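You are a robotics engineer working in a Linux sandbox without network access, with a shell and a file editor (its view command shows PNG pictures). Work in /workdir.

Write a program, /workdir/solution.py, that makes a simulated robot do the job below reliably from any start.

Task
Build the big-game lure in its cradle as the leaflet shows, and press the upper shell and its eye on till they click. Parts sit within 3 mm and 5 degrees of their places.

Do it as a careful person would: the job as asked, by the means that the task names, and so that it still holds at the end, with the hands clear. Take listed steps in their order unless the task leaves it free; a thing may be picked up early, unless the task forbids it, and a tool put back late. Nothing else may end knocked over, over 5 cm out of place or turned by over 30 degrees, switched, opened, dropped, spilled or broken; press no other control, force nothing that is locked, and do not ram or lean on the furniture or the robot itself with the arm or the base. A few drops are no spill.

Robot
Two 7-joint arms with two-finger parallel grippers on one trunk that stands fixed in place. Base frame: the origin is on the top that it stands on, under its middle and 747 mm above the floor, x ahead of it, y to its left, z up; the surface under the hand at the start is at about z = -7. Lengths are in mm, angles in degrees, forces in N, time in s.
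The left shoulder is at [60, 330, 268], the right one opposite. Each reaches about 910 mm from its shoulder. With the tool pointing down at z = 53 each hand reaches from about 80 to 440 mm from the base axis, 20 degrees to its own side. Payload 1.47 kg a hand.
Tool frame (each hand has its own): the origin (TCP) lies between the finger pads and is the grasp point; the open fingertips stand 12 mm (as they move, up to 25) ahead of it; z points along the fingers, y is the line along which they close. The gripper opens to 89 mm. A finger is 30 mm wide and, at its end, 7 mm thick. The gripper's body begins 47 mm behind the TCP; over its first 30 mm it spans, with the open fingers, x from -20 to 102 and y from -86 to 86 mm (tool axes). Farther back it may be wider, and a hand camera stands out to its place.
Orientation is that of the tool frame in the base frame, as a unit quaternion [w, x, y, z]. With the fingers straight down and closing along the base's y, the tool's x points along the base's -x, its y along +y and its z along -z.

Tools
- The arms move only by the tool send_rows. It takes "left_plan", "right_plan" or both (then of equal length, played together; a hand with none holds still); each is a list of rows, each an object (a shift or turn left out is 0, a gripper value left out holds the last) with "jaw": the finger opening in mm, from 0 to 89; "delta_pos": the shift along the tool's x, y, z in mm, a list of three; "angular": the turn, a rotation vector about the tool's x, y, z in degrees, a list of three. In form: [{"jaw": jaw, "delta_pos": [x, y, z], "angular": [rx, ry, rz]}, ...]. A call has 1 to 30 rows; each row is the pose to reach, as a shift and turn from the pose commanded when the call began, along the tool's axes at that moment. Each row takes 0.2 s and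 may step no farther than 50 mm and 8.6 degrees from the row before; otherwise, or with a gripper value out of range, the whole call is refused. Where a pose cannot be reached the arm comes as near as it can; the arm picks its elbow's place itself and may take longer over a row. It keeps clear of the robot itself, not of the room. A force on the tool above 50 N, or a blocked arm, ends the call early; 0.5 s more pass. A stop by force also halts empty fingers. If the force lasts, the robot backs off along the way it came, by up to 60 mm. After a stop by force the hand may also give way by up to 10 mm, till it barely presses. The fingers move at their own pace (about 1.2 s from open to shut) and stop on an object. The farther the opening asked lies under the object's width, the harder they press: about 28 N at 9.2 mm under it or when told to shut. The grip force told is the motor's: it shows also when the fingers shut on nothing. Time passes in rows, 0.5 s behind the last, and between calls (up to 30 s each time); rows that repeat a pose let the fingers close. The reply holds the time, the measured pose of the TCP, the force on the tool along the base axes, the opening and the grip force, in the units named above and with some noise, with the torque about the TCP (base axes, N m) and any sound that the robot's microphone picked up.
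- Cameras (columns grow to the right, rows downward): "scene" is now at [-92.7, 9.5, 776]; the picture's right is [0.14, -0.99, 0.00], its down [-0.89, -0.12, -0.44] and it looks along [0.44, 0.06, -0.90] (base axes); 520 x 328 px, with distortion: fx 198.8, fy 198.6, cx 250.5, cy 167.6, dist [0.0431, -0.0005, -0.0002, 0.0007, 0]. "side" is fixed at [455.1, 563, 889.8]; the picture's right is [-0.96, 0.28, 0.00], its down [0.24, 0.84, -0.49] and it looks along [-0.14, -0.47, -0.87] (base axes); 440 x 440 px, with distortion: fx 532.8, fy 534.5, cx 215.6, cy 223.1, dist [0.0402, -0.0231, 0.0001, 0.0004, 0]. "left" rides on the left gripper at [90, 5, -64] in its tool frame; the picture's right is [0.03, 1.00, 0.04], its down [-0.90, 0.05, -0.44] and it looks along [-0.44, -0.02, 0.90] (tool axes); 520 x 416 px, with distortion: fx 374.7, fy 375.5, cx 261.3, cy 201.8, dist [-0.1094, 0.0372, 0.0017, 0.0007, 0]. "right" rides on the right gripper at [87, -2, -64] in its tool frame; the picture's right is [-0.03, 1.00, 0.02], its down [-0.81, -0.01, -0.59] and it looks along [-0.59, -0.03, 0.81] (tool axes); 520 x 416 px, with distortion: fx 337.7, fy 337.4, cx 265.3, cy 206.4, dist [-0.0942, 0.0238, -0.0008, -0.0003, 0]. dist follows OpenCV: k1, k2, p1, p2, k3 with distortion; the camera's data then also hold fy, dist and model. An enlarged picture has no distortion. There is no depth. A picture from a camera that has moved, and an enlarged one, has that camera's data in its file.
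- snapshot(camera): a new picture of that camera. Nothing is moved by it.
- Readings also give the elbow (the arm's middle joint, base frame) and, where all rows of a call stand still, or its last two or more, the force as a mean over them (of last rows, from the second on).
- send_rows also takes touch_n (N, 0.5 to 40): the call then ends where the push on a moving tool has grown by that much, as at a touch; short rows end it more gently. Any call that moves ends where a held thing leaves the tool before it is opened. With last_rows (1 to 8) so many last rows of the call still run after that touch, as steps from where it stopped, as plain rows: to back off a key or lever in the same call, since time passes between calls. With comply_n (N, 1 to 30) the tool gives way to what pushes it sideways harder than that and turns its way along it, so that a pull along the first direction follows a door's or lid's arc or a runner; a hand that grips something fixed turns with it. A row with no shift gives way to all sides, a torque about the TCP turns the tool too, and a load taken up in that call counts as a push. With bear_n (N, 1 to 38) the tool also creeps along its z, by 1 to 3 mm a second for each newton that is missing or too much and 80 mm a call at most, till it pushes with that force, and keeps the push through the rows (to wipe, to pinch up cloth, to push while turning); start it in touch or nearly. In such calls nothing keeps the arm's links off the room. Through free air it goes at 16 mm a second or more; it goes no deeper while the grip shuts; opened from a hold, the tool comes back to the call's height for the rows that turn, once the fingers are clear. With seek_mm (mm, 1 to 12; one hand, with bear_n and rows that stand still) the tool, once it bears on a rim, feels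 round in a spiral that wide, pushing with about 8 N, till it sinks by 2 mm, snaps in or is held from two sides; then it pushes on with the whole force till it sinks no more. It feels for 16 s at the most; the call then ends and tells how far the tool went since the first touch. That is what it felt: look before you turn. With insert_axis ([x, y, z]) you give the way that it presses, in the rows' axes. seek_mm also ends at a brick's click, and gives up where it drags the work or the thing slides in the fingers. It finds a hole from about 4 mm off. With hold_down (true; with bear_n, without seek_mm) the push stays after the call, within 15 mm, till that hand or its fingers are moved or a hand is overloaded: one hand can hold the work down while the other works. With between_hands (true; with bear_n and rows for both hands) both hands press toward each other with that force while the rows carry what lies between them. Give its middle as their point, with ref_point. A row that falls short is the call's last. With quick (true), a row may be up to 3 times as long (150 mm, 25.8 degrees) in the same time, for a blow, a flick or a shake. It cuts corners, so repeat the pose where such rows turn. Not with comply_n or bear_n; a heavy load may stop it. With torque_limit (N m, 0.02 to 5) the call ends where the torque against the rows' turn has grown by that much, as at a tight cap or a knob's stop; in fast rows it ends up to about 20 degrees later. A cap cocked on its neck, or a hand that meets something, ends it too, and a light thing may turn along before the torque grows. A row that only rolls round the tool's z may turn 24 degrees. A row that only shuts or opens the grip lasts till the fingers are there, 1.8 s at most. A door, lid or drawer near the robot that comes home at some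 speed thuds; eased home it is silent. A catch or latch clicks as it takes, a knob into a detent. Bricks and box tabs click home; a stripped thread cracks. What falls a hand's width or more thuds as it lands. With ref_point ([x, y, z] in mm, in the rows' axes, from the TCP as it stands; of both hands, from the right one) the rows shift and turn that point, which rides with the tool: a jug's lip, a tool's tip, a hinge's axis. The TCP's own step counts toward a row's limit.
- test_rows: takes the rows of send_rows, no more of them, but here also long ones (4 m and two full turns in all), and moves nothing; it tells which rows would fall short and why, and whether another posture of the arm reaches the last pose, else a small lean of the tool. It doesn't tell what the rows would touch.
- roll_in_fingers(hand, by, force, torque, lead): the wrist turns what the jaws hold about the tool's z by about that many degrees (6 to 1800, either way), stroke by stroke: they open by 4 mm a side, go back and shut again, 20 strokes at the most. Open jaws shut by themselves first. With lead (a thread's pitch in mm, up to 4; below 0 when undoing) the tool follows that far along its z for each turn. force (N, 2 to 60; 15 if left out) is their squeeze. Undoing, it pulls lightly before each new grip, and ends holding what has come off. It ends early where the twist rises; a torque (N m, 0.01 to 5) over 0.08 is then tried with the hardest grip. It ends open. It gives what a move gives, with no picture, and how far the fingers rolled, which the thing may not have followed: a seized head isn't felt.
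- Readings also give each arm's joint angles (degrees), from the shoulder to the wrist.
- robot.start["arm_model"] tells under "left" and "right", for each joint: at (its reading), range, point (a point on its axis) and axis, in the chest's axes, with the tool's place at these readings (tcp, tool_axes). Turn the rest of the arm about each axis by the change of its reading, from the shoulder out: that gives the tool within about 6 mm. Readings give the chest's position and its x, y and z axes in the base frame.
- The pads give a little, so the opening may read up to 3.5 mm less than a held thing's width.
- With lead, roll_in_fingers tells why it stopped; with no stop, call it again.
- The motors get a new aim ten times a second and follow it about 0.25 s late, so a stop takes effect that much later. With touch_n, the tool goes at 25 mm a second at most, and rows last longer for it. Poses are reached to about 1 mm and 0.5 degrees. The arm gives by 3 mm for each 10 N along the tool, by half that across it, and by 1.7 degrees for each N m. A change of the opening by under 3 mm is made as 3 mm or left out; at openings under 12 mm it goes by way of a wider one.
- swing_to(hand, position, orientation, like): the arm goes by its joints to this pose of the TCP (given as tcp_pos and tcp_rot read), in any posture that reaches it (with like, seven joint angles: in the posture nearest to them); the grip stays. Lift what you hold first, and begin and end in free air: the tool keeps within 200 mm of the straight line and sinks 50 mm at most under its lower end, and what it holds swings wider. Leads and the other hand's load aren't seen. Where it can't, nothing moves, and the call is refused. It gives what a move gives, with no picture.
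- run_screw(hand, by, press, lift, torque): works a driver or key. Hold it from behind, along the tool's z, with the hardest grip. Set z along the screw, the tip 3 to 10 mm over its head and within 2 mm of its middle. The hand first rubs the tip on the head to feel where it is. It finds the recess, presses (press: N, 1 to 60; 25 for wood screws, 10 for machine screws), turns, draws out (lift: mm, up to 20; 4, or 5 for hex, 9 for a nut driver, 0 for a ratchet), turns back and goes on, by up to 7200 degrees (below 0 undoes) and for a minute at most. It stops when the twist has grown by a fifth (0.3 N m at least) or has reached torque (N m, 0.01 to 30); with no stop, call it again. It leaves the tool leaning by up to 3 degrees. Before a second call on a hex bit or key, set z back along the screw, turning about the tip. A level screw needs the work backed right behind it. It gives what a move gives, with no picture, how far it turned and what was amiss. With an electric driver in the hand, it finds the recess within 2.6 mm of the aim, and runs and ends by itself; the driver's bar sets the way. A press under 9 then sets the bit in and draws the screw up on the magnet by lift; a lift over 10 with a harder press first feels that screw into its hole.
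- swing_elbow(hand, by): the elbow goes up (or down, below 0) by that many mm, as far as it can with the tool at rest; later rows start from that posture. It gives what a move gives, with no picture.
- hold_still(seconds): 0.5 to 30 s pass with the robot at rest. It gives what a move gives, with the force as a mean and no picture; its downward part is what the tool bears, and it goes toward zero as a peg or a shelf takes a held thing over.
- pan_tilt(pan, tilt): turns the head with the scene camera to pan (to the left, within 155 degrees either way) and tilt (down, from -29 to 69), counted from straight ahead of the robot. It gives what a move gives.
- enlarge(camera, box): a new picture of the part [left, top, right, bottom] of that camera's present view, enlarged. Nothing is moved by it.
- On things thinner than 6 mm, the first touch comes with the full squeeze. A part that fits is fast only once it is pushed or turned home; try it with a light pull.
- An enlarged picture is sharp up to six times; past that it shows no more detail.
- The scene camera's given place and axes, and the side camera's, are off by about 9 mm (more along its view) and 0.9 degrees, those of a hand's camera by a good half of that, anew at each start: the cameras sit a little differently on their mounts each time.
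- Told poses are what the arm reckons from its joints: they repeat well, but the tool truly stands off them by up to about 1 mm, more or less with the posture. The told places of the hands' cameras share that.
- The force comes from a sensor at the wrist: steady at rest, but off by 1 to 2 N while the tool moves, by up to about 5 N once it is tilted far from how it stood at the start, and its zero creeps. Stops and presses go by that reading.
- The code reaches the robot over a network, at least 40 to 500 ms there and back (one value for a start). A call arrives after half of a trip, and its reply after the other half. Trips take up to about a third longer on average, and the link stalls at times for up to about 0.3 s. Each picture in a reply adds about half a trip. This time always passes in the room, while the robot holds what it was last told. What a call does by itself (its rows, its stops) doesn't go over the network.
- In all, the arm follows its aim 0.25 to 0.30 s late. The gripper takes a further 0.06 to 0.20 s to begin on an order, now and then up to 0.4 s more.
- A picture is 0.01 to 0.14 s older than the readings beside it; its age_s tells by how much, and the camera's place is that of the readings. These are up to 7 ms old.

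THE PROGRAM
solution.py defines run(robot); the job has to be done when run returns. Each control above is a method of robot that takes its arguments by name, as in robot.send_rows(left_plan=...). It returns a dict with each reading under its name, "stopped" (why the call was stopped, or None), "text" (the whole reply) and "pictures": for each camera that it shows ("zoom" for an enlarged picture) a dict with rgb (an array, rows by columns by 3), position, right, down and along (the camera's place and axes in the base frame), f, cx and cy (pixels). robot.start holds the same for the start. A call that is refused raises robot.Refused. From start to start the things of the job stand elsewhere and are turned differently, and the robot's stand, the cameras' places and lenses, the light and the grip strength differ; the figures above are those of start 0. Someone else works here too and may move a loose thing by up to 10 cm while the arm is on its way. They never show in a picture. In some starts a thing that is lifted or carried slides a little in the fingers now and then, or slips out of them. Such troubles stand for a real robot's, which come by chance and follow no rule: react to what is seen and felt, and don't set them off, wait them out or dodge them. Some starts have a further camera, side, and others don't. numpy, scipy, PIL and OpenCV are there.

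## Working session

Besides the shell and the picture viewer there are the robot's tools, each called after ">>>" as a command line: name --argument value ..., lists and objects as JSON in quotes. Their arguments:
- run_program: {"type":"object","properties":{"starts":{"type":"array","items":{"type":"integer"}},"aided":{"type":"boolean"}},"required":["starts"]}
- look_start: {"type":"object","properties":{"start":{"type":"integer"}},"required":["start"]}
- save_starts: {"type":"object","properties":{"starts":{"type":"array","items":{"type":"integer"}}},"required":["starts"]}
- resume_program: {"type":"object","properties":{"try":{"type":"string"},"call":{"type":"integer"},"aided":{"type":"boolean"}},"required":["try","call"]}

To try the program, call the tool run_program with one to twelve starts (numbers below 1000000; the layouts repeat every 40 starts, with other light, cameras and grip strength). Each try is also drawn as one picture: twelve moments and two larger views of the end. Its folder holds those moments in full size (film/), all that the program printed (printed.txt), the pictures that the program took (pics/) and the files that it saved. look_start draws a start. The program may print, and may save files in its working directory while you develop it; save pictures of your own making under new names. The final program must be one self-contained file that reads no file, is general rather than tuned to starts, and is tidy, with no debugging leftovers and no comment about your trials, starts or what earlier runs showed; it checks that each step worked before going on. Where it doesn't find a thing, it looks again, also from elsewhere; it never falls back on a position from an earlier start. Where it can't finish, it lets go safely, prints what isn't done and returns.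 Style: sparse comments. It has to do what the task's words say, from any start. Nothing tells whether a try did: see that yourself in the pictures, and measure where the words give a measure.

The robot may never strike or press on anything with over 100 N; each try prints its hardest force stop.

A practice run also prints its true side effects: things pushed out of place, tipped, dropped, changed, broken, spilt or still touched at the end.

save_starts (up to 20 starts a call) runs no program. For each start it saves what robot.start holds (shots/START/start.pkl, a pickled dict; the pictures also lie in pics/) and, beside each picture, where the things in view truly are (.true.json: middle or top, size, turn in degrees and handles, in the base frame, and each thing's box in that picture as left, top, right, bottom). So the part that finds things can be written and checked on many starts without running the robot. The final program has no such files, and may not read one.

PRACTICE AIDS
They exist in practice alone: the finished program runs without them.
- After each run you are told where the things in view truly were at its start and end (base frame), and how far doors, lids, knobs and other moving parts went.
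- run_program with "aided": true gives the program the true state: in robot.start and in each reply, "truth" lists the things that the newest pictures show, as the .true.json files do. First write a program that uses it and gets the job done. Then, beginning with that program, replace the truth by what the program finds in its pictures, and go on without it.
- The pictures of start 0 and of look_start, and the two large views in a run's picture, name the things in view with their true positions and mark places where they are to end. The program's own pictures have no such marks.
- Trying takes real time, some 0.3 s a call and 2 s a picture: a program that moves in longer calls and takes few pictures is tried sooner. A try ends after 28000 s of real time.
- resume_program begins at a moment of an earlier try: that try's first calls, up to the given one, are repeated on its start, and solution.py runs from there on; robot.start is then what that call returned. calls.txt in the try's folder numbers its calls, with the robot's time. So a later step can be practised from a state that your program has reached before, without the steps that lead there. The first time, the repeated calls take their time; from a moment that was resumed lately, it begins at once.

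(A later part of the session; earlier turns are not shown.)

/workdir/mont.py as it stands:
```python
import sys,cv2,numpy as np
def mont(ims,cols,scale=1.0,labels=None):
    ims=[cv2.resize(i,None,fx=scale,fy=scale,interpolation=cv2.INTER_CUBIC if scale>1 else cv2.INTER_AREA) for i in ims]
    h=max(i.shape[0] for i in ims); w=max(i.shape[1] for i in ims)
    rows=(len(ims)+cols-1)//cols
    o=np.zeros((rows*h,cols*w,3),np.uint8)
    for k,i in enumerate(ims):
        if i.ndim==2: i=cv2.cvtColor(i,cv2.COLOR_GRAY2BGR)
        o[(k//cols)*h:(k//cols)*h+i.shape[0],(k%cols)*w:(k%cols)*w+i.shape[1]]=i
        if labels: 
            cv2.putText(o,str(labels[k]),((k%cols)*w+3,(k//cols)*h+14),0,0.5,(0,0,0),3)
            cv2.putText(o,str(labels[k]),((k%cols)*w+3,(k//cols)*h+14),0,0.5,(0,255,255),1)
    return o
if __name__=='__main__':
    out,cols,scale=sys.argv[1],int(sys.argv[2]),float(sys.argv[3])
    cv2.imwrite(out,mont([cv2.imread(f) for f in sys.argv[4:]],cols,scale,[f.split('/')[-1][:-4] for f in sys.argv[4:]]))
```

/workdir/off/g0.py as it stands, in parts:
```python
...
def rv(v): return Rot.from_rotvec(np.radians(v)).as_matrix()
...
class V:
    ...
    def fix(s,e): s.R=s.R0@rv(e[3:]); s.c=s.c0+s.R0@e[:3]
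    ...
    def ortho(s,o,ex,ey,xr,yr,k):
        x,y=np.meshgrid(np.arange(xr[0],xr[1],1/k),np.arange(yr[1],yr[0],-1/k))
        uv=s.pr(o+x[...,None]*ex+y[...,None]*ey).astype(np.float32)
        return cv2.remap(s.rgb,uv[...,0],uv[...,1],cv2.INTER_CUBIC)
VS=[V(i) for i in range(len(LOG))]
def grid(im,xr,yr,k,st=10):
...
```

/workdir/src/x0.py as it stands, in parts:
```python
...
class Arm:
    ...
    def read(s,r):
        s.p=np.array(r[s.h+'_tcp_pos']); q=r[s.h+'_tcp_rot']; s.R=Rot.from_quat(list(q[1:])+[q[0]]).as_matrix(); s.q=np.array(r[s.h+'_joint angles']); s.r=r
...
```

View /workdir/v/a.png

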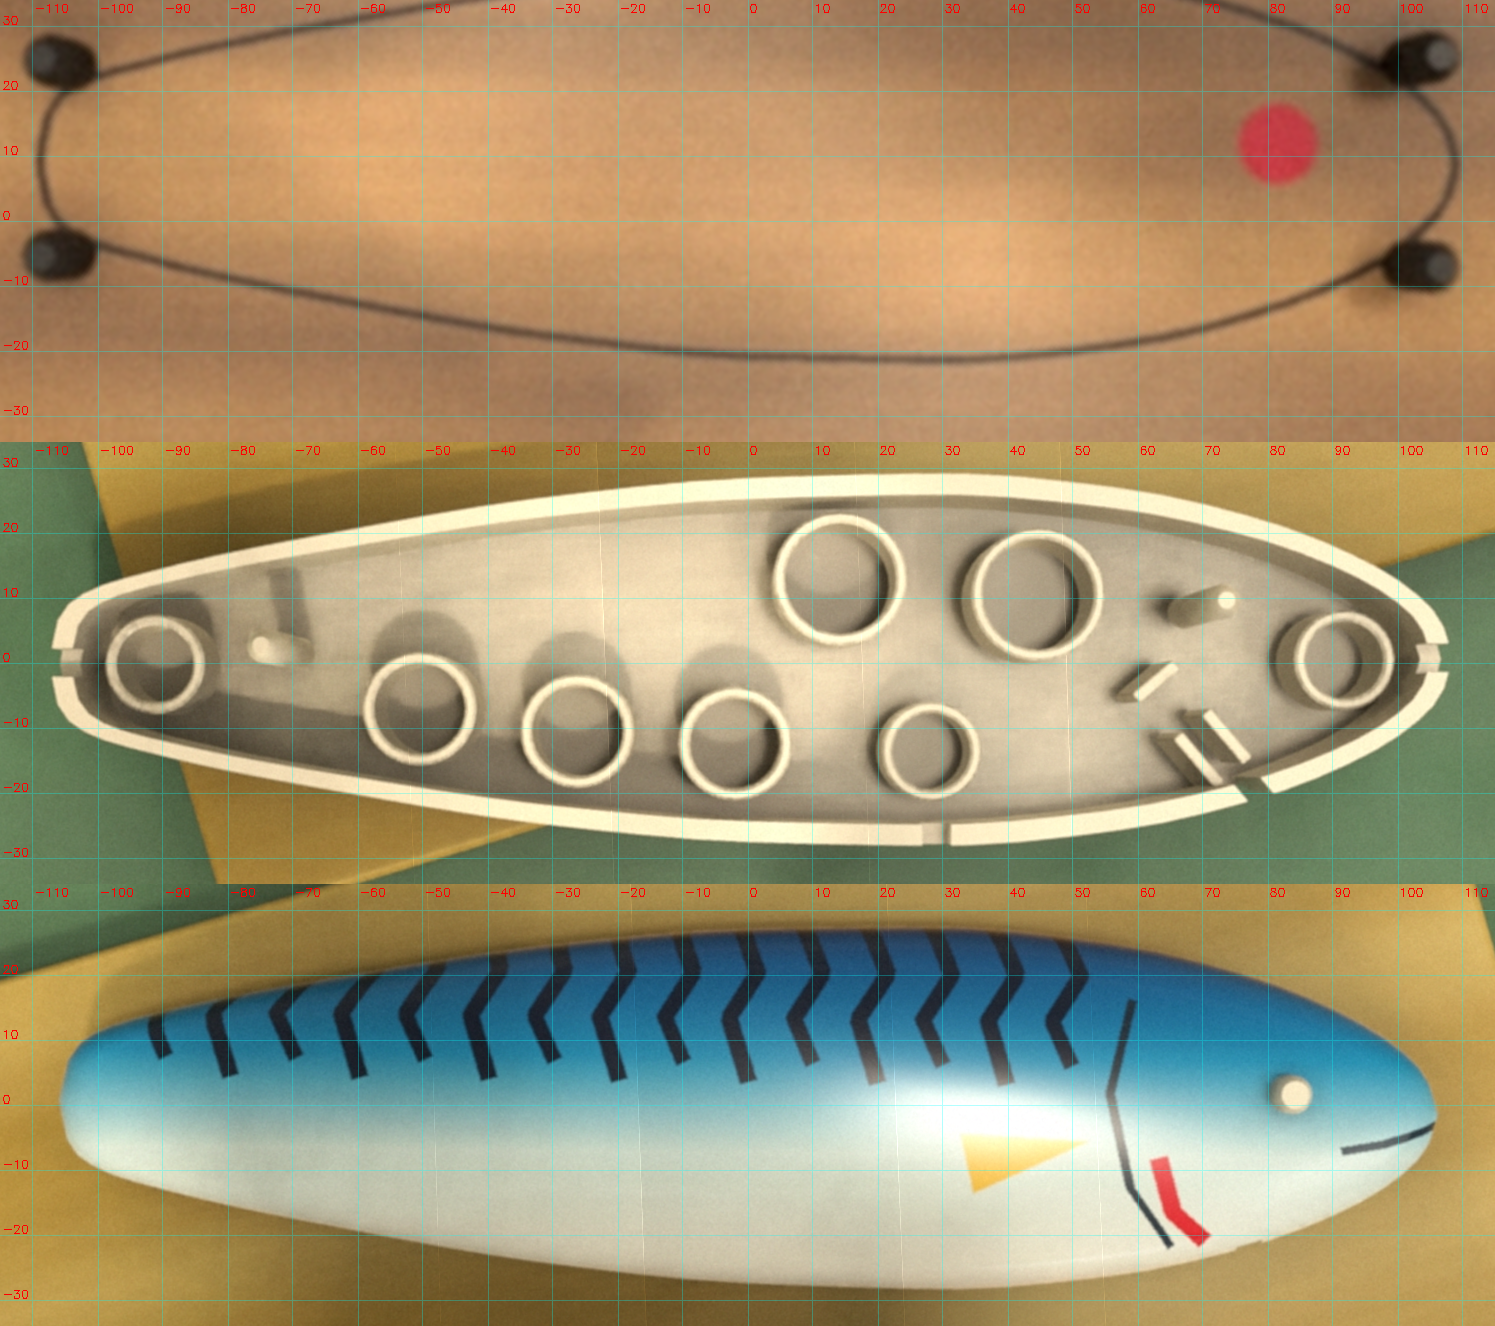

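```bash
cd /workdir/off; cat > g2.py <<'E'
from g0 import *
from scipy.interpolate import CubicSpline
E=pickle.load(open('/workdir/off/E0.pkl','rb'))
for v in VS: v.fix(E[v.h])
S=0.981
def circle(c,r,n=24,a0=0,a1=360):
    a=np.radians(np.linspace(a0,a1,n,endpoint=False)+(a1-a0)/n/2); d=np.c_[np.cos(a),np.sin(a),0*a]
    return np.array(c)+r*d, np.c_[-d[:,1],d[:,0],0*a]
def seg(a,b,n=4):
    a,b=np.array(a,float),np.array(b,float); t=(np.arange(n)+1)/(n+1)
    return a+t[:,None]*(b-a),np.tile((b-a)/np.linalg.norm(b-a),(n,1))
def loop(C,C0,n=200):
    t=np.r_[0,np.cumsum(np.linalg.norm(np.diff(np.r_[C0,C0[:1]][:,:2],axis=0),axis=1))]
    sp=CubicSpline(t,np.r_[C,C[:1]],bc_type='periodic'); u=np.linspace(0,t[-1],n,endpoint=False) if n else t[:-1]
    P=sp(u); T=sp(u,1)[:,:2]; T/=np.linalg.norm(T,axis=1)[:,None]
    return P,np.c_[T,0*u]
def find(v,P,T,sg,reach):
    uv=v.pr(P); t=v.pr(P+0.1*T)-uv; t/=np.linalg.norm(t,axis=1)[:,None]+1e-9
    n=np.c_[t[:,1],-t[:,0]]  # left of tangent
    k=v.f/((P-v.c)@v.R[:,2]); w=max(3,int(reach*np.median(k))); o=np.arange(-w-1,w+1.1,0.5)
    q=(uv[:,None]+o[:,None]*n[:,None]).astype(np.float32)
    pr=cv2.remap(v.im,q[...,0],q[...,1],cv2.INTER_CUBIC)
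    g=pr[:,2:]-pr[:,:-2]; o=o[1:-1]
    g=np.where(sg[:,None]==0,np.linalg.norm(g,axis=2)/1.7,sg[:,None]*g.mean(2))
    sc=g*np.exp(-0.5*(o/w/0.8)**2); j=sc[:,1:-1].argmax(1)+1; r=np.arange(len(j))
    for _ in range(2): j=np.clip(j+(g[r,j+1]>g[r,j])-(g[r,j-1]>g[r,j]).astype(int),1,len(o)-2)
    a,b,c=g[r,j-1],g[r,j],g[r,j+1]; d=o[j]+0.5*np.clip(0.5*(a-c)/(a-2*b+c-1e-6),-1,1)
    ok=(b>2)&(b>=a)&(b>=c)&(uv>w+2).all(1)&(uv<np.array(v.im.shape[1::-1])-w-2).all(1)
    return uv+d[:,None]*n,n/k[:,None],ok*np.minimum(1,b/10)
def fit(vs,model,x0,sig,reaches,show=None):
    keys=sorted({v.tag for v in vs}); x=np.r_[x0,np.zeros(3*len(keys))]; n=len(x0); sig=np.r_[sig,np.full(3*len(keys),0.25)]; xp=x.copy()
    def W(x,v):
        P,T,sg,vis=model(x[:n],v); k=keys.index(v.tag); return P+x[n+3*k:n+3*k+3],T,sg,vis
    for reach in reaches:
        M=[]
        for v in vs:
            P,T,sg,vis=W(x,v); e,nn,w=find(v,P,T,sg,reach); M.append((e,nn,w*vis))
        def res(x): return np.concatenate([((v.pr(W(x,v)[0])-e)*nn).sum(1) for v,(e,nn,w) in zip(vs,M)])
        w0=np.concatenate([m[2] for m in M]); r=res(x); J=np.array([(res(x+1e-3*d)-r)/1e-3 for d in np.eye(len(x))]).T; dx=0*x
        for _ in range(6):
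            w=w0/(1+((r+J@dx)/(0.25*reach))**2)**2/0.3**2
            dx=-np.linalg.solve(J.T@(J*w[:,None])+np.diag(sig**-2.),J.T@(w*r)+(x-xp)/sig**2)
        x=x+dx
    print('median',np.median(abs(res(x))[w0>0]).round(3),'n',(w0>0).sum(),'shift',abs(x[n:]).max().round(2))
    if show:
        ims=[]
        for v,(e,nn,w) in zip(vs,M):
            im=v.rgb[:,:,::-1].copy(); P,T,sg,vis=W(x,v); uv=v.pr(P); d=abs(((uv-e)*nn).sum(1))
            for p,dd,ww,vv in zip(uv,d,w,vis):
                if vv and abs(p).max()<2000: cv2.circle(im,tuple((p*16).astype(int)),20,(0,255,0) if dd<0.2 and ww>0 else (0,0,255),-1,cv2.LINE_AA,4)
            ims.append(im)
        cv2.imwrite(show,mont(ims[:9],3))
    return x[:n]
def world(pose,parts):
    R=rv([0,0,pose[3]])
    if len(pose)>4: R=R@rv([pose[4],pose[5],0])
    return np.concatenate([p[0][0] for p in parts])*S@R.T+pose[:3],np.concatenate([p[0][1] for p in parts])@R.T,np.concatenate([np.full(len(p[0][0]),p[1]) for p in parts])
C0=np.array([(105,0),(103.6,5),(99,10.2),(90,15.8),(76,21.3),(55,26.3),(30,28),(0,27),(-35,23.5),(-70,17.3),(-92,12.5),(-100,10),(-103.7,5.5),(-105,0),(-103.7,-5.5),(-100,-9.7),(-92,-12.3),(-70,-17.3),(-35,-23.7),(0,-27),(30,-28),(55,-25.7),(76,-21),(90,-15.3),(99,-10),(103.6,-5)])
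N0=loop(C0,C0,0)[1]; N0=np.c_[N0[:,1],-N0[:,0]]
E
cat > g3.py <<'E'
from g2 import *
nC=len(C0)
rings=np.array([(-91,0),(-50.5,-7),(-26,-10.5),(-2,-12.5),(28,-13.5),(91,0),(14,12.5),(44,10)]); kind=[0,1,1,1,0,0,2,2]
def band(C,z,Cb):
    P,T=loop(C,Cb); N=np.c_[T[:,1],-T[:,0],T[:,2]]; Q=np.c_[P[:,:2],np.full(len(P),z)]
    return (Q,T),(Q-N*P[:,2:],T)
def lower(x,v):
    pose=x[:4]; C=np.c_[C0+N0*x[4:4+nC,None],x[4+nC:4+2*nC]]; y=x[4+2*nC:]
    o,i=band(C,0,C0); parts=[(o,1),(i,-1)]
    for k in range(8):
        c=np.r_[y[2*k:2*k+2],y[16+k]]; parts+=[(circle(c,y[24+kind[k]]),1),(circle(c,y[27+kind[k]]),-1)]
    y=y[30:]
    for k in range(2): parts.append((circle(y[3*k:3*k+3],y[6],10),1))
    P,T,sg=world(pose,parts); return P,T,sg,np.ones(len(P))
vs=[v for v in VS if v.tag[1]=='lower']
x0=np.r_[301,335,21,-110,np.zeros(nC),np.full(nC,3),rings.ravel(),np.full(8,-4),7.7,8.6,10.2,6.4,7.4,8.9,-72,2,5,70,9,5,1.5]
sig=np.r_[3,3,3,2,np.full(nC,.01),np.full(nC,.01),np.full(16,1),np.full(8,3),np.full(6,.01),np.full(6,2),.3]
x=fit(vs,lower,x0,sig,[3,2.5,2,1.5])
sig[4:4+2*nC]=0.5; sig[-13:-7]=.5
x=fit(vs,lower,x,sig,[1,0.7,0.5,0.5],'../v/a.png')
print(x[:4]); C=np.c_[C0+N0*x[4:4+nC,None],x[4+nC:4+2*nC]]; print(C.T); y=x[4+2*nC:]; print(np.c_[y[:16].reshape(-1,2),y[16:24]].T,y[24:30],y[30:])
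pickle.dump((x,C),open('lower.pkl','wb'))
CL=C
def cradle(x,v):
    pose=x[:4]; C=np.c_[CL[:,:2]+N0*x[4:4+nC,None],np.full(nC,x[4+nC])]; y=x[5+nC:]
    o,i=band(C,0,C0); parts=[(o,-1),(i,1),(circle([y[0],y[1],y[3]],y[2]),0)]
    y=y[4:]
    for k in range(4): parts.append((circle([*y[2*k:2*k+2],y[8]],y[9],10),1))
    P,T,sg=world(pose,parts); vis=np.ones(len(P)); Q=np.r_[o[0],i[0]]; vis[:len(Q)]=np.linalg.norm(Q[:,None,:2]-y[:8].reshape(4,2),axis=2).min(1)>7
    return P,T,sg,vis
vs=[v for v in VS if v.tag[1]=='cradle']
x0=np.r_[np.array([272,32,13.1])+rv([0,0,127])@[0,9,0],127,np.full(nC,3.5),1.2,81.5,3,6,0,101.5,15,101.5,-15.5,-103.5,15,-103.5,-14,12,2]
sig=np.r_[3,3,3,2,np.full(nC,.5),.5,2,2,1,.5,np.full(8,2),2,.5]
x=fit(vs,cradle,x0,sig,[3,2,1.5,1,1],'../v/b.png'); print(x[:4],x[4:5+nC],x[5+nC:])
pickle.dump(x,open('cradle.pkl','wb'))
E
time python3 g3.py
```

```text
median 0.232 n 5131 shift 1.06
median 0.072 n 5125 shift 0.48
[ 301.11  335.7    19.74 -110.09]
[[ 105.19  103.44   99.31   90.46   76.22   55.04   30.     -0.04  -35.08  -70.12  -92.1  -100.02 -104.09 -105.18 -103.97  -99.81  -92.15  -70.26  -35.08   -0.04   30.     55.07   76.16   90.46
    99.41  103.57]
 [   0.      4.91   10.57   16.74   22.     26.57   28.35   27.61   24.11   17.85   13.05   10.03    5.69    0.     -5.64   -9.41  -13.09  -18.41  -24.31  -27.56  -28.05  -26.14  -21.49  -16.25
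   -10.53   -4.98]
 [   2.76    3.17    2.62    2.78    3.01    3.21    3.22    3.17    2.91    2.44    2.39    2.69    2.87    2.93    2.79    3.13    2.83    2.54    2.92    3.2     3.25    3.26    3.01    2.83
     2.75    2.92]]
[[-91.43 -49.84 -25.51  -1.18  29.3   93.18  15.01  45.46]
 [ -0.41  -7.31 -10.76 -12.69 -13.89   0.32  12.68  10.3 ]
 [ -5.68  -3.58  -3.51  -3.45  -5.32  -5.15  -3.22  -3.26]] [ 7.51  8.71 10.03  6.06  7.02  8.6 ] [-71.25   1.76   8.04  70.81   8.46   8.46   1.28]
median 0.112 n 6568 shift 0.68
[265.5   26.56  13.26 126.91] [4.61 4.63 3.45 2.53 2.48 2.63 2.71 2.95 2.87 2.85 2.81 3.03 4.16 4.19 4.27 3.7  2.82 2.24 2.53 2.82 2.81 2.84 2.76 2.74 3.27 4.36 1.48] [  81.81    3.18    6.05   -0.06  101.67   15.7   101.69  -15.45 -103.99   14.46 -103.95  -14.67   11.5     1.84]
real	0m16.342s
user	0m17.811s
sys	0m0.363s
```

View /workdir/v/a.png

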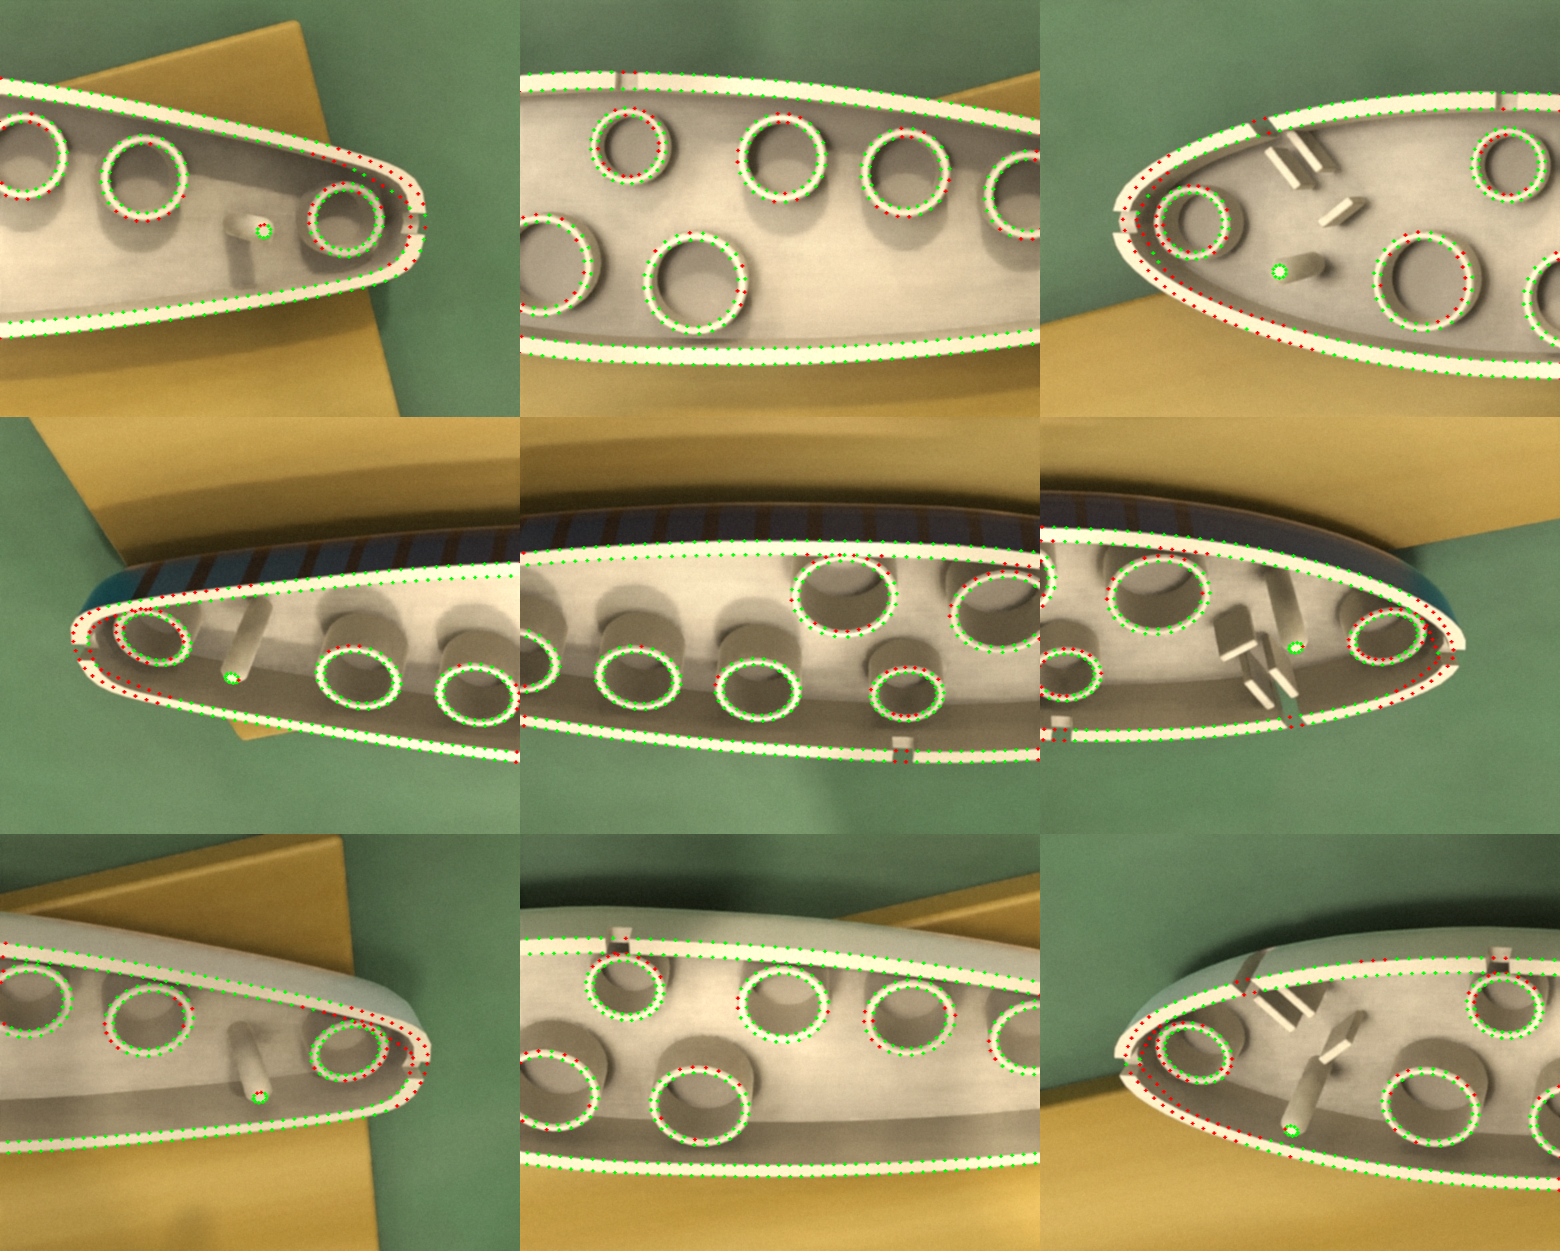

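```bash
cd /workdir/off; python3 - <<'E'
s=open('g2.py').read()
i=s.index('C0=np.array([(105,0)'); j=s.index('N0=loop')
s=s[:i]+"C0=np.array([(108,0),(106.4,5),(101.5,10.5),(92,16.5),(76,22),(55,26.5),(30,28.3),(0,27.6),(-35,24.1),(-70,17.9),(-92,13),(-101.5,9.8),(-105,5.5),(-106.3,0),(-105,-5.5),(-101.5,-10.3),(-92,-13.5),(-70,-18.3),(-35,-24.3),(0,-27.6),(30,-28.1),(55,-26.2),(76,-21.6),(92,-16),(101.5,-10.2),(106.4,-5)])\n"+s[j:]
open('g2.py','w').write(s)
s=open('g3.py').read()
s=s.replace("x=fit(vs,lower,x,sig,[1,0.7,0.5,0.5]","x=fit(vs,lower,x,sig,[1.5,1.5,1,0.7,0.5,0.5]").replace("np.full(nC,3.5)","np.full(nC,2.5)")
open('g3.py','w').write(s)
E
python3 g3.py; cat > g4.py <<'E'
from g2 import *
x,C=pickle.load(open('lower.pkl','rb'))
R=rv([0,0,x[3]]); ims=[]
vs=[v for v in VS if v.tag[1]=='lower']
for v,z in((vs[2],0),(vs[5],0),(vs[8],0),(vs[2],-3.3),(vs[5],-3.3),(vs[8],-3.3)):
    xr=(52,92); yr=(-28,6); k=12
    ims.append(grid(v.ortho(x[:3]+[0,0,z*S],S*R[:,0],S*R[:,1],xr,yr,k),xr,yr,k,5)[:,:,::-1])
def side(v,c,ex,xr=(-20,20),yr=(-17,17),k=12):
    return grid(v.ortho(np.array(c,float),S*ex,S*np.array([0,0,1.]),xr,yr,k),xr,yr,k,5)[:,:,::-1]
ims.append(side(VS[88],[373,-306,18],rv([0,0,-91])[:,0],(-32,32),(-24,24),7.5))
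ims.append(side(VS[89],[248,-320,13],rv([0,0,100])[:,0]))
ims.append(side(VS[90],[306,-249,13],rv([0,0,-52])[:,0]))
cv2.imwrite('../v/a.png',mont(ims,3))
E
python3 g4.py
```

```text
median 0.149 n 5195 shift 0.46
median 0.068 n 5222 shift 0.44
[ 301.17  335.79   19.37 -110.03]
[[ 107.67  106.37  101.49   91.9    76.04   55.01   30.     -0.    -35.01  -70.02  -92.07 -101.39 -104.73 -105.67 -104.98 -101.38  -92.06  -70.03  -35.01   -0.     30.     55.02   76.04   91.95
   101.46  106.33]
 [  -0.      4.98   10.48   16.3    22.14   26.59   28.36   27.65   24.18   18.     13.35    9.65    5.37    0.     -5.49  -10.15  -13.83  -18.43  -24.34  -27.67  -28.14  -26.32  -21.76  -15.9
   -10.15   -4.96]
 [   3.1     2.95    2.88    2.89    3.02    3.2     3.22    3.17    2.92    2.48    2.53    2.97    3.17    3.3     3.27    2.81    2.43    2.55    2.93    3.23    3.23    3.28    3.05    2.88
     2.9     3.12]]
[[-91.56 -49.84 -25.45  -1.09  29.43  93.51  15.14  45.61]
 [ -0.31  -7.3  -10.78 -12.73 -13.96   0.2   12.72  10.26]
 [ -5.73  -3.55  -3.48  -3.41  -5.42  -5.27  -3.37  -3.34]] [ 7.66  8.71 10.21  6.03  7.03  8.56] [-71.29   1.81   8.11  71.04   8.35   8.46   1.28]
median 0.115 n 6540 shift 0.68
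[265.83  25.96  13.33 126.81] [2.79 2.74 2.62 2.64 2.6  2.7  2.64 2.77 2.54 2.38 2.1  2.15 2.97 2.99 2.86 2.16 2.17 2.33 2.55 2.76 2.76 2.77 2.69 2.62 2.59 2.62 1.48] [  82.47    3.23    6.06   -0.06  102.32   15.79  102.41  -15.36 -103.32   14.19 -103.23  -14.95   11.47    1.84]
```

View /workdir/v/a.png

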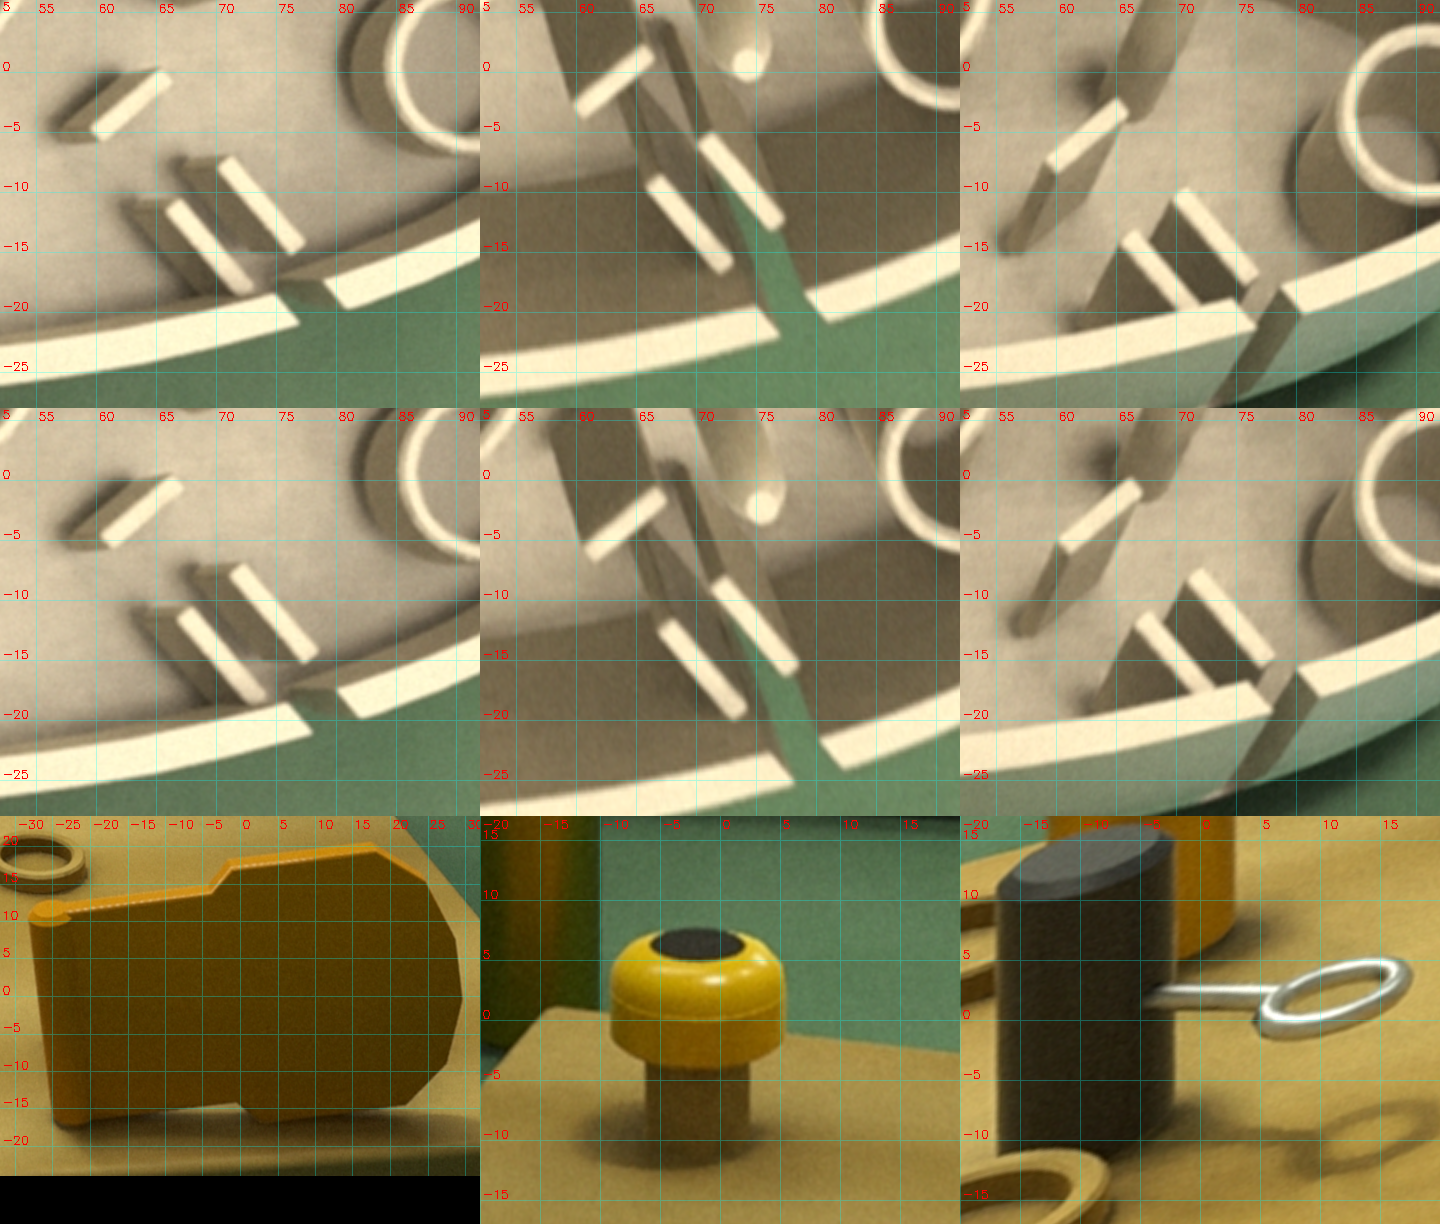

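```bash
cd /workdir/off; cat >> g2.py <<'E'
from scipy.spatial import ConvexHull
import os
def lathe(prof,n=48):
    return np.concatenate([circle([0,0,z],r,n)[0] for r,z in prof])
def pose_R(pose):
    R=rv([0,0,pose[3]])
    return R@rv([pose[4],pose[5],0]) if len(pose)>4 else R
SIL={}
def sil(v,pose,Vx,key,step=1.5):
    if FRESH[0] or (v.i,key) not in SIL:
        uv=v.pr(Vx*S@pose_R(pose).T+pose[:3]); h=cv2.convexHull(uv.astype(np.float32),returnPoints=False,clockwise=True).ravel(); h=np.r_[h,h[0]]
        l=np.r_[0,np.cumsum(np.linalg.norm(np.diff(uv[h],axis=0),axis=1))]; k=v.f/np.linalg.norm(pose[:3]-v.c)
        t=np.interp(np.arange(0,l[-1],step*k),l,np.arange(len(l))); i=t.astype(int); SIL[v.i,key]=(h[i],h[i+1],(t-i)[:,None])
    a,b,t=SIL[v.i,key]; T=Vx[b]-Vx[a]
    return Vx[a]+t*T,T/np.linalg.norm(T,axis=1)[:,None]
def hidden(c,P,Vx,eps=0.3):
    q=ConvexHull(Vx).equations; a=q[:,:3]@c+q[:,3]+eps; b=(P-c)@q[:,:3].T
    t=-a/(b+1e-12); return np.where(b<0,t,0).max(1)<np.where(b>=0,t,1).min(1).clip(max=1)
FRESH=[True]
E
python3 - <<'E'
s=open('g2.py').read()
s=s.replace("        M=[]\n","        M=[]; FRESH[0]=True\n").replace("        def res(x): return np.conc","        FRESH[0]=False\n        def res(x): return np.conc")
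s=s.replace("for v in VS: v.fix(E[v.h])","import os\nDZ=float(os.environ.get('DZ',0))\nfor v in VS: v.fix(E[v.h]+[0,0,DZ,0,0,0])")
open('g2.py','w').write(s)
E
cat > g5.py <<'E'
from g2 import *
sm=[v for v in VS if v.tag[1]=='small']
def cyl(x,v):
    pose=np.r_[x[:3],0]; r,L,c=x[3:6]
    Vx=lathe([(r-c,0),(r,c),(r,L-c),(r-c,L)]); parts=[(sil(v,pose,Vx,0),0),(circle([0,0,L],r-c),0)]
    P,T,sg=world(pose,parts); return P,T,sg,np.ones(len(P))
def hang(x,v):
    pose=x[:4]; r,L,c,zw,xr,R,rw=x[4:]
    Vx=lathe([(r-c,0),(r,c),(r,L-c),(r-c,L)]); parts=[(sil(v,pose,Vx,0),0),(circle([0,0,L],r-c),0)]
    cam=pose_R(pose).T@(v.c-pose[:3])/S
    for P,T in(circle([xr,0,zw],R,20,-150,150),seg([r,0,zw],[xr-R-1,0,zw],5)):
        n=np.cross(T,cam-P); n/=np.linalg.norm(n,axis=1)[:,None]; parts+=[((P+rw*n,T),0),((P-rw*n,T),0)]
    P,T,sg=world(pose,parts); return P,T,sg,~hidden(v.c,P,Vx*S+pose[:3]) if FRESH[0] else np.ones(len(P))
def eye(x,v):
    pose=np.r_[x[:3],0]; r,h,H,rp,r1,z1,r2,z2=x[3:]
    Vx=lathe([(r,0),(r,h),(r1,z1),(r2,z2),(rp,H)]); parts=[(sil(v,pose,Vx,0,1),0),(circle([0,0,H],rp),-1)]
    P,T,sg=world(pose,parts); return P,T,sg,np.ones(len(P))
def lip(x,v):
    pose=x[:6]; rb,hn,t,x1,x2,hb,x3,x4,h4,x5=x[6:]
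    prof=np.array([(x1,hn),(x2,hb),(x3,hb),(x4,h4),(x5,0)]); prof=np.r_[prof,prof[-2::-1]*[1,-1]]
    sol=[lathe([(rb,-hn),(rb,hn)],24),np.array([(a,y,b) for a in(0,x1+1) for y in(-t,t) for b in(-hn,hn)]),np.array([(a,y,b) for a,b in prof for y in(-t,t)])]
    parts=[(sil(v,pose,q,k),0) for k,q in enumerate(sol)]
    P,T,sg=world(pose,parts); vis=np.ones(len(P),bool)
    if FRESH[0] or 1:
        for q in sol:
            if FRESH[0]: vis&=~hidden(v.c,v.c+1.5*(P-v.c),q*S@pose_R(pose).T+pose[:3],0.1)
    return P,T,sg,vis
re=[2,1.5,1,0.6,0.5,0.5]
print('weight',fit(sm[4::6],cyl,np.r_[266,-243,2,6.5,26,1],np.r_[2,2,2,.5,1,.3],re))
print('rattle',fit(sm[5::6],cyl,np.r_[340,-188,2,8,26,1],np.r_[2,2,2,.5,1,.3],re))
for k,c,y in((2,[306,-249,2],-52),(3,[394,-166,2],52)):
    x=fit(sm[k::6],hang,np.r_[np.array(c)-10*rv([0,0,y])[:,0],y,5.5,23.5,1,13.5,20.5,4,.9],np.r_[2,2,2,3,.5,1,.3,1,1,.3,.1],[1.5,1,1,.6,.5,.5]); print('hanger',x, x[:3]+10*rv([0,0,x[3]])[:,0])
print('eye',fit(sm[1::6],eye,np.r_[248,-320,10,7.1,3.8,7.8,3.9,6.7,5.7,5.5,7.1],np.r_[2,2,2,.5,.5,.5,.5,.3,.3,.3,.3],re))
print('lip',fit(sm[0::6],lip,np.r_[373.4,-281.5,15,-91,0,-7,2.5,13.5,1.3,24.5,27.3,16.5,45,52,11,54.5],np.r_[2,2,2,2,2,2,.3,.5,.2,1,1,.5,1,1,1,1],re,'../v/a.png'))
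E
python3 g5.py
```

```text
median 0.033 n 582 shift 0.41
weight [ 265.71 -242.81    2.52    6.6    26.44    0.97]
median 0.12 n 454 shift 0.33
rattle [ 340.76 -186.85    2.89    8.65   24.93    0.53]
median 0.052 n 936 shift 0.38
hanger [ 299.34 -241.4     2.45  -51.94    5.56   24.06    0.95   12.59   20.69    4.2     0.36] [ 305.51 -249.27    2.45]
median 0.148 n 763 shift 0.43
hanger [ 389.46 -172.52    2.6    51.91    6.18   22.82    0.58   12.45   20.11    4.07    0.64] [ 395.63 -164.65    2.6 ]
median 0.029 n 674 shift 0.59
eye [ 246.66 -321.97   10.86    7.32    3.99    7.51    4.02    6.98    5.74    5.65    7.09]
median 0.083 n 682 shift 0.53
lip [ 374.25 -282.09   15.89  -91.26   -0.06   -6.89    2.59   13.55    1.55   24.62   27.14   16.65   44.51   51.21   10.42   53.95]
```

```bash
cd /workdir/off; export DZ=4.1; cat >> g2.py <<'E'
def fit2(vs,model,x0,sig,re,npose,show=None):
    s1=np.array(sig,float); s1[npose:]=0.001
    x=fit(vs,model,x0,s1,[2,1.5,1]); return fit(vs,model,x,sig,re,show)
E
python3 - <<'E'
s=open('g5.py').read()
s=s[:s.index("re=[2,")]+'''re=[.7,0.6,0.5,0.5]
print('weight',fit2(sm[4::6],cyl,np.r_[266,-243,2,6.5,26,1],np.r_[2,2,2,.5,1,.3],re,3))
print('rattle',fit2(sm[5::6],cyl,np.r_[340,-188,2,8,26,1.5],np.r_[2,2,2,.5,1,.3],re,3))
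for k,c,y in((2,[306,-249,2],-52),(3,[394,-166,2],52)):
    x=fit(sm[k::6],hang,np.r_[np.array(c)-10*rv([0,0,y])[:,0],y,5.5,23.5,1,12.5,20.5,4,.9],np.r_[2,2,2,3,.01,.1,.03,1,1,.3,.01],[1,.7,.6,.5,.5]); print('hanger',x, x[:3]+10*rv([0,0,x[3]])[:,0])
print('eye',fit2(sm[1::6],eye,np.r_[248,-320,10,7.1,3.8,7.8,3.9,6.7,5.7,5.5,7.1],np.r_[2,2,2,.5,.5,.5,.5,.3,.3,.3,.3],re,3))
print('lip',fit2(sm[0::6],lip,np.r_[373.4,-281.5,15,-91,0,-7,2.5,13.5,1.3,24.5,27.3,16.5,44,51,10.5,53],np.r_[2,2,2,2,2,2,.3,.5,.2,1,1,.5,1,1,1,1],re,6,'../v/a.png'))
'''
open('g5.py','w').write(s)
s=open('g2.py').read().replace("N0=loop","C0=C0*0.984-[0.95,0]\nN0=loop",1); open('g2.py','w').write(s)
s=open('g3.py').read()
s=s.replace("rings=np.array([(-91,0),(-50.5,-7),(-26,-10.5),(-2,-12.5),(28,-13.5),(91,0),(14,12.5),(44,10)])","rings=np.array([(-91,0),(-50,-7),(-26,-10.5),(-2,-12.5),(28,-13.5),(91,0),(14,12.5),(44,10)])")
s=s.replace("301,335,21,-110","300.9,334.9,19,-110").replace("-72,2,5,70,9,5,1.5]","-71,2,8,69,8,8,1.5,70,-13,-51,2.7,.8,-3.3,13.5]").replace("np.full(6,2),.3]","np.full(6,2),.3,1,1,1,.3,.2,.5,1]").replace("sig[-13:-7]","sig[-20:-14]").replace("[3,2.5,2,1.5]","[2,1.5,1]").replace("[1.5,1.5,1,0.7,0.5,0.5]","[1,0.7,0.5,0.5]")
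s=s.replace("    P,T,sg=world(pose,parts); return P,T,sg,np.ones(len(P))","""    y=y[7:]; Q=rv([0,0,y[2]]); c=np.r_[y[:2],y[5]]
    for m,hx,hy in(([0,y[3]],4.5,y[4]),([0,-y[3]],4.5,y[4]),([-y[6],0],y[4],3.5)):
        cs=[c+Q@[m[0]+a*hx,m[1]+b*hy,0] for a,b in((-1,-1),(1,-1),(1,1),(-1,1))]
        for k in range(4): parts.append((seg(cs[k-1],cs[k],8 if np.linalg.norm(cs[k]-cs[k-1])>3 else 1),1))
    P,T,sg=world(pose,parts); return P,T,sg,np.ones(len(P))""")
s=s.replace("81.5,3,6,0,101.5,15,101.5,-15.5,-103.5,15,-103.5,-14,12,2]","80,3,6,0,100,15.5,100,-15.2,-102.5,14,-102.5,-14.7,11.3,1.8]").replace("[3,2,1.5,1,1],'../v/b","[1.5,1,1,.7],'../v/b").replace("np.array([272,32,13.1])+rv([0,0,127])@[0,9,0],127","265.25,26.7,13.2,126.85")
open('g3.py','w').write(s)
E
python3 g5.py | grep -v ^med; python3 g3.py
cat > g6.py <<'E'
from g2 import *
_,C=pickle.load(open('lower.pkl','rb'))
O=loop(C,C0,90)[0][:,:2]
vs=[v for v in VS if v.tag[1]=='upper']
INS=np.array([0,0.0,0.7,2.2,4.5,8,13,20,27])
CACHE={}
def shape(y):
    key=y.tobytes()
    if key in CACHE: return CACHE[key]
    zs=np.r_[0,y[:8]]; kx=y[8]
    Vx=np.concatenate([np.c_[O*[1-kx*d/105,1-d/28],np.full(len(O),z)] for d,z in zip(INS,zs)])
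    q=ConvexHull(Vx).equations; q=q[q[:,2]>0.05]
    def lift(p): return np.c_[p[:,:2],(-(p[:,:2]@q[:,:2].T+q[:,3])/q[:,2]).min(1)]
    y=y[9:]; lines=[]
    for k in range(3,15):
        x0=y[0]*(k-9); tip=y[1:3] if k%2 else y[3:5]
        lines.append((np.array([tip,y[5:7],y[7:9]])[:(3 if k>4 else 2)]+[x0,0],y[9],-1))
    y=y[10:]; lines.append((y[:8].reshape(4,2),y[8],-1)); lines.append((y[9:15].reshape(3,2),y[15],-1)); lines.append((y[16:20].reshape(2,2),y[8],-1))
    parts=[]
    for pl,w,sg in lines:
        for a,b in zip(pl[:-1],pl[1:]):
            P,T=seg([*a,0],[*b,0],4); N=np.c_[T[:,1],-T[:,0],T[:,2]]
            for e in(1,-1):
                A=lift(P+e*w*N); B=lift(P+e*w*N+0.1*T); parts.append(((A,e*(B-A)*10),sg))
        for a,b in((pl[0],pl[1]),):
            t=np.r_[(b-a)/np.linalg.norm(b-a),0]; n=np.array([t[1],-t[0],0]); A=lift(np.array([[*a,0]])); parts.append(((A,(lift(A+0.1*n)-A)*10),sg))
    y=y[20:]; parts.append((circle(y[:3],y[3],12),1))
    CACHE[key]=Vx,parts; return Vx,parts
def upper(x,v):
    Vx,parts=shape(x[4:]); P,T,sg=world(x[:4],[(sil(v,x[:4],Vx,0,3),0)]+parts)
    return P,T,sg,~hidden(v.c,P,Vx*S@pose_R(x[:4]).T+x[:3],0.1) if FRESH[0] else 1
x0=np.r_[402,282,2,-109,2,6,9.5,12.5,15.3,17.3,18.3,18.5,1.5, 9.8,-0.5,3.6,-1,6.6,-2.9,13.3,1.1,20.7,1.2, 58,16,54.5,1.7,57.5,-12.7,64.5,-21.5,.65, 62,-7.8,64,-16,69.8,-20.5,1.25, 90,-7,97,-5.7, 80,2,21,2.3]
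sig=np.r_[2,2,1,1,np.full(8,1.5),.7,.1,np.full(8,1),.1,np.full(8,1),.1,np.full(6,1),.1,np.full(4,1),1,1,1,.3]
x=fit(vs,upper,x0,sig,[3,2.5,2,1.5,1.5]); x=fit(vs,upper,x,sig,[1.5,1,1,.7,.7],'../v/a.png'); print(x[:4],x[4:13],x[13:23],x[23:32],x[32:39],x[39:43],x[43:],sep='\n')
E
time python3 g6.py
```

```text
weight [ 266.56 -243.02    2.71    6.5    26.03    0.96]
rattle [ 340.47 -187.98    2.59    7.98   26.09    1.15]
hanger [ 299.62 -241.56    2.65  -50.92    5.5    23.53    0.99   11.57   20.63    4.13    0.9 ] [ 305.93 -249.32    2.65]
hanger [ 388.1  -173.74    2.71   52.23    5.5    23.53    0.99   11.59   20.56    4.18    0.9 ] [ 394.23 -165.83    2.71]
eye [ 247.88 -321.06   10.86    7.19    3.93    7.41    3.95    6.89    5.66    5.59    7.  ]
lip [ 373.67 -281.83   16.1   -91.23   -0.13   -6.81    2.65   13.63    1.38   24.67   27.43   16.7    43.45   50.87   10.64   52.8 ]
median 0.151 n 5444 shift 0.42
median 0.067 n 5503 shift 0.42
[ 300.83  334.92   19.22 -110.02]
[[ 104.97  103.74   98.92   89.5    73.88   53.18   28.57   -0.95  -35.4   -69.85  -91.55 -100.72 -103.99 -104.95 -104.29 -100.71  -91.53  -69.86  -35.39   -0.95   28.57   53.19   73.88   89.54
    98.9   103.66]
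 [  -0.      4.91   10.32   16.06   21.81   26.15   27.9    27.2    23.79   17.72   13.15    9.51    5.27    0.     -5.42   -9.99  -13.59  -18.12  -23.94  -27.23  -27.69  -25.91  -21.42  -15.66
   -10.     -4.87]
 [   3.09    2.96    2.82    2.86    2.98    3.16    3.17    3.13    2.87    2.44    2.51    2.95    3.15    3.26    3.3     2.8     2.4     2.52    2.88    3.18    3.19    3.23    2.99    2.83
     2.85    3.07]]
[[-91.02 -49.99 -25.98  -2.    28.03  91.07  13.97  43.97]
 [ -0.3   -7.18 -10.6  -12.54 -13.74   0.19  12.51  10.09]
 [ -5.64  -3.49  -3.43  -3.35  -5.33  -5.23  -3.32  -3.29]] [ 7.55  8.57 10.06  5.93  6.92  8.42] [-71.09   1.78   7.98  68.89   8.21   8.32   1.26  70.09 -12.99 -50.12   2.78   0.87  -2.96  12.97]
median 0.111 n 6525 shift 0.52
[265.38  26.78  13.2  126.83] [2.76 2.68 2.59 2.58 2.54 2.66 2.59 2.74 2.5  2.33 2.04 2.09 2.89 2.89 2.74 2.13 2.18 2.33 2.5  2.69 2.68 2.71 2.63 2.57 2.51 2.59 1.44] [  80.21    3.17    5.95   -0.05   99.75   15.54   99.83  -15.1  -102.59   13.96 -102.52  -14.72   11.28    1.8 ]
median 0.132 n 2633 shift 0.7
median 0.096 n 2488 shift 0.39Traceback (most recent call last):
  File "/workdir/off/g6.py", line 34, in <module>
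    x=fit(vs,upper,x0,sig,[3,2.5,2,1.5,1.5]); x=fit(vs,upper,x,sig,[1.5,1,1,.7,.7],'../v/a.png'); print(x[:4],x[4:13],x[13:23],x[23:32],x[32:39],x[39:43],x[43:],sep='\n')
                                                ~~~^^^^^^^^^^^^^^^^^^^^^^^^^^^^^^^^^^^^^^^^^^^^^
  File "/workdir/off/g2.py", line 52, in fit
    for p,dd,ww,vv in zip(uv,d,w,vis):
                      ~~~^^^^^^^^^^^^
TypeError: 'int' object is not iterable

real	0m5.556s
user	0m7.591s
sys	0m0.244s
```

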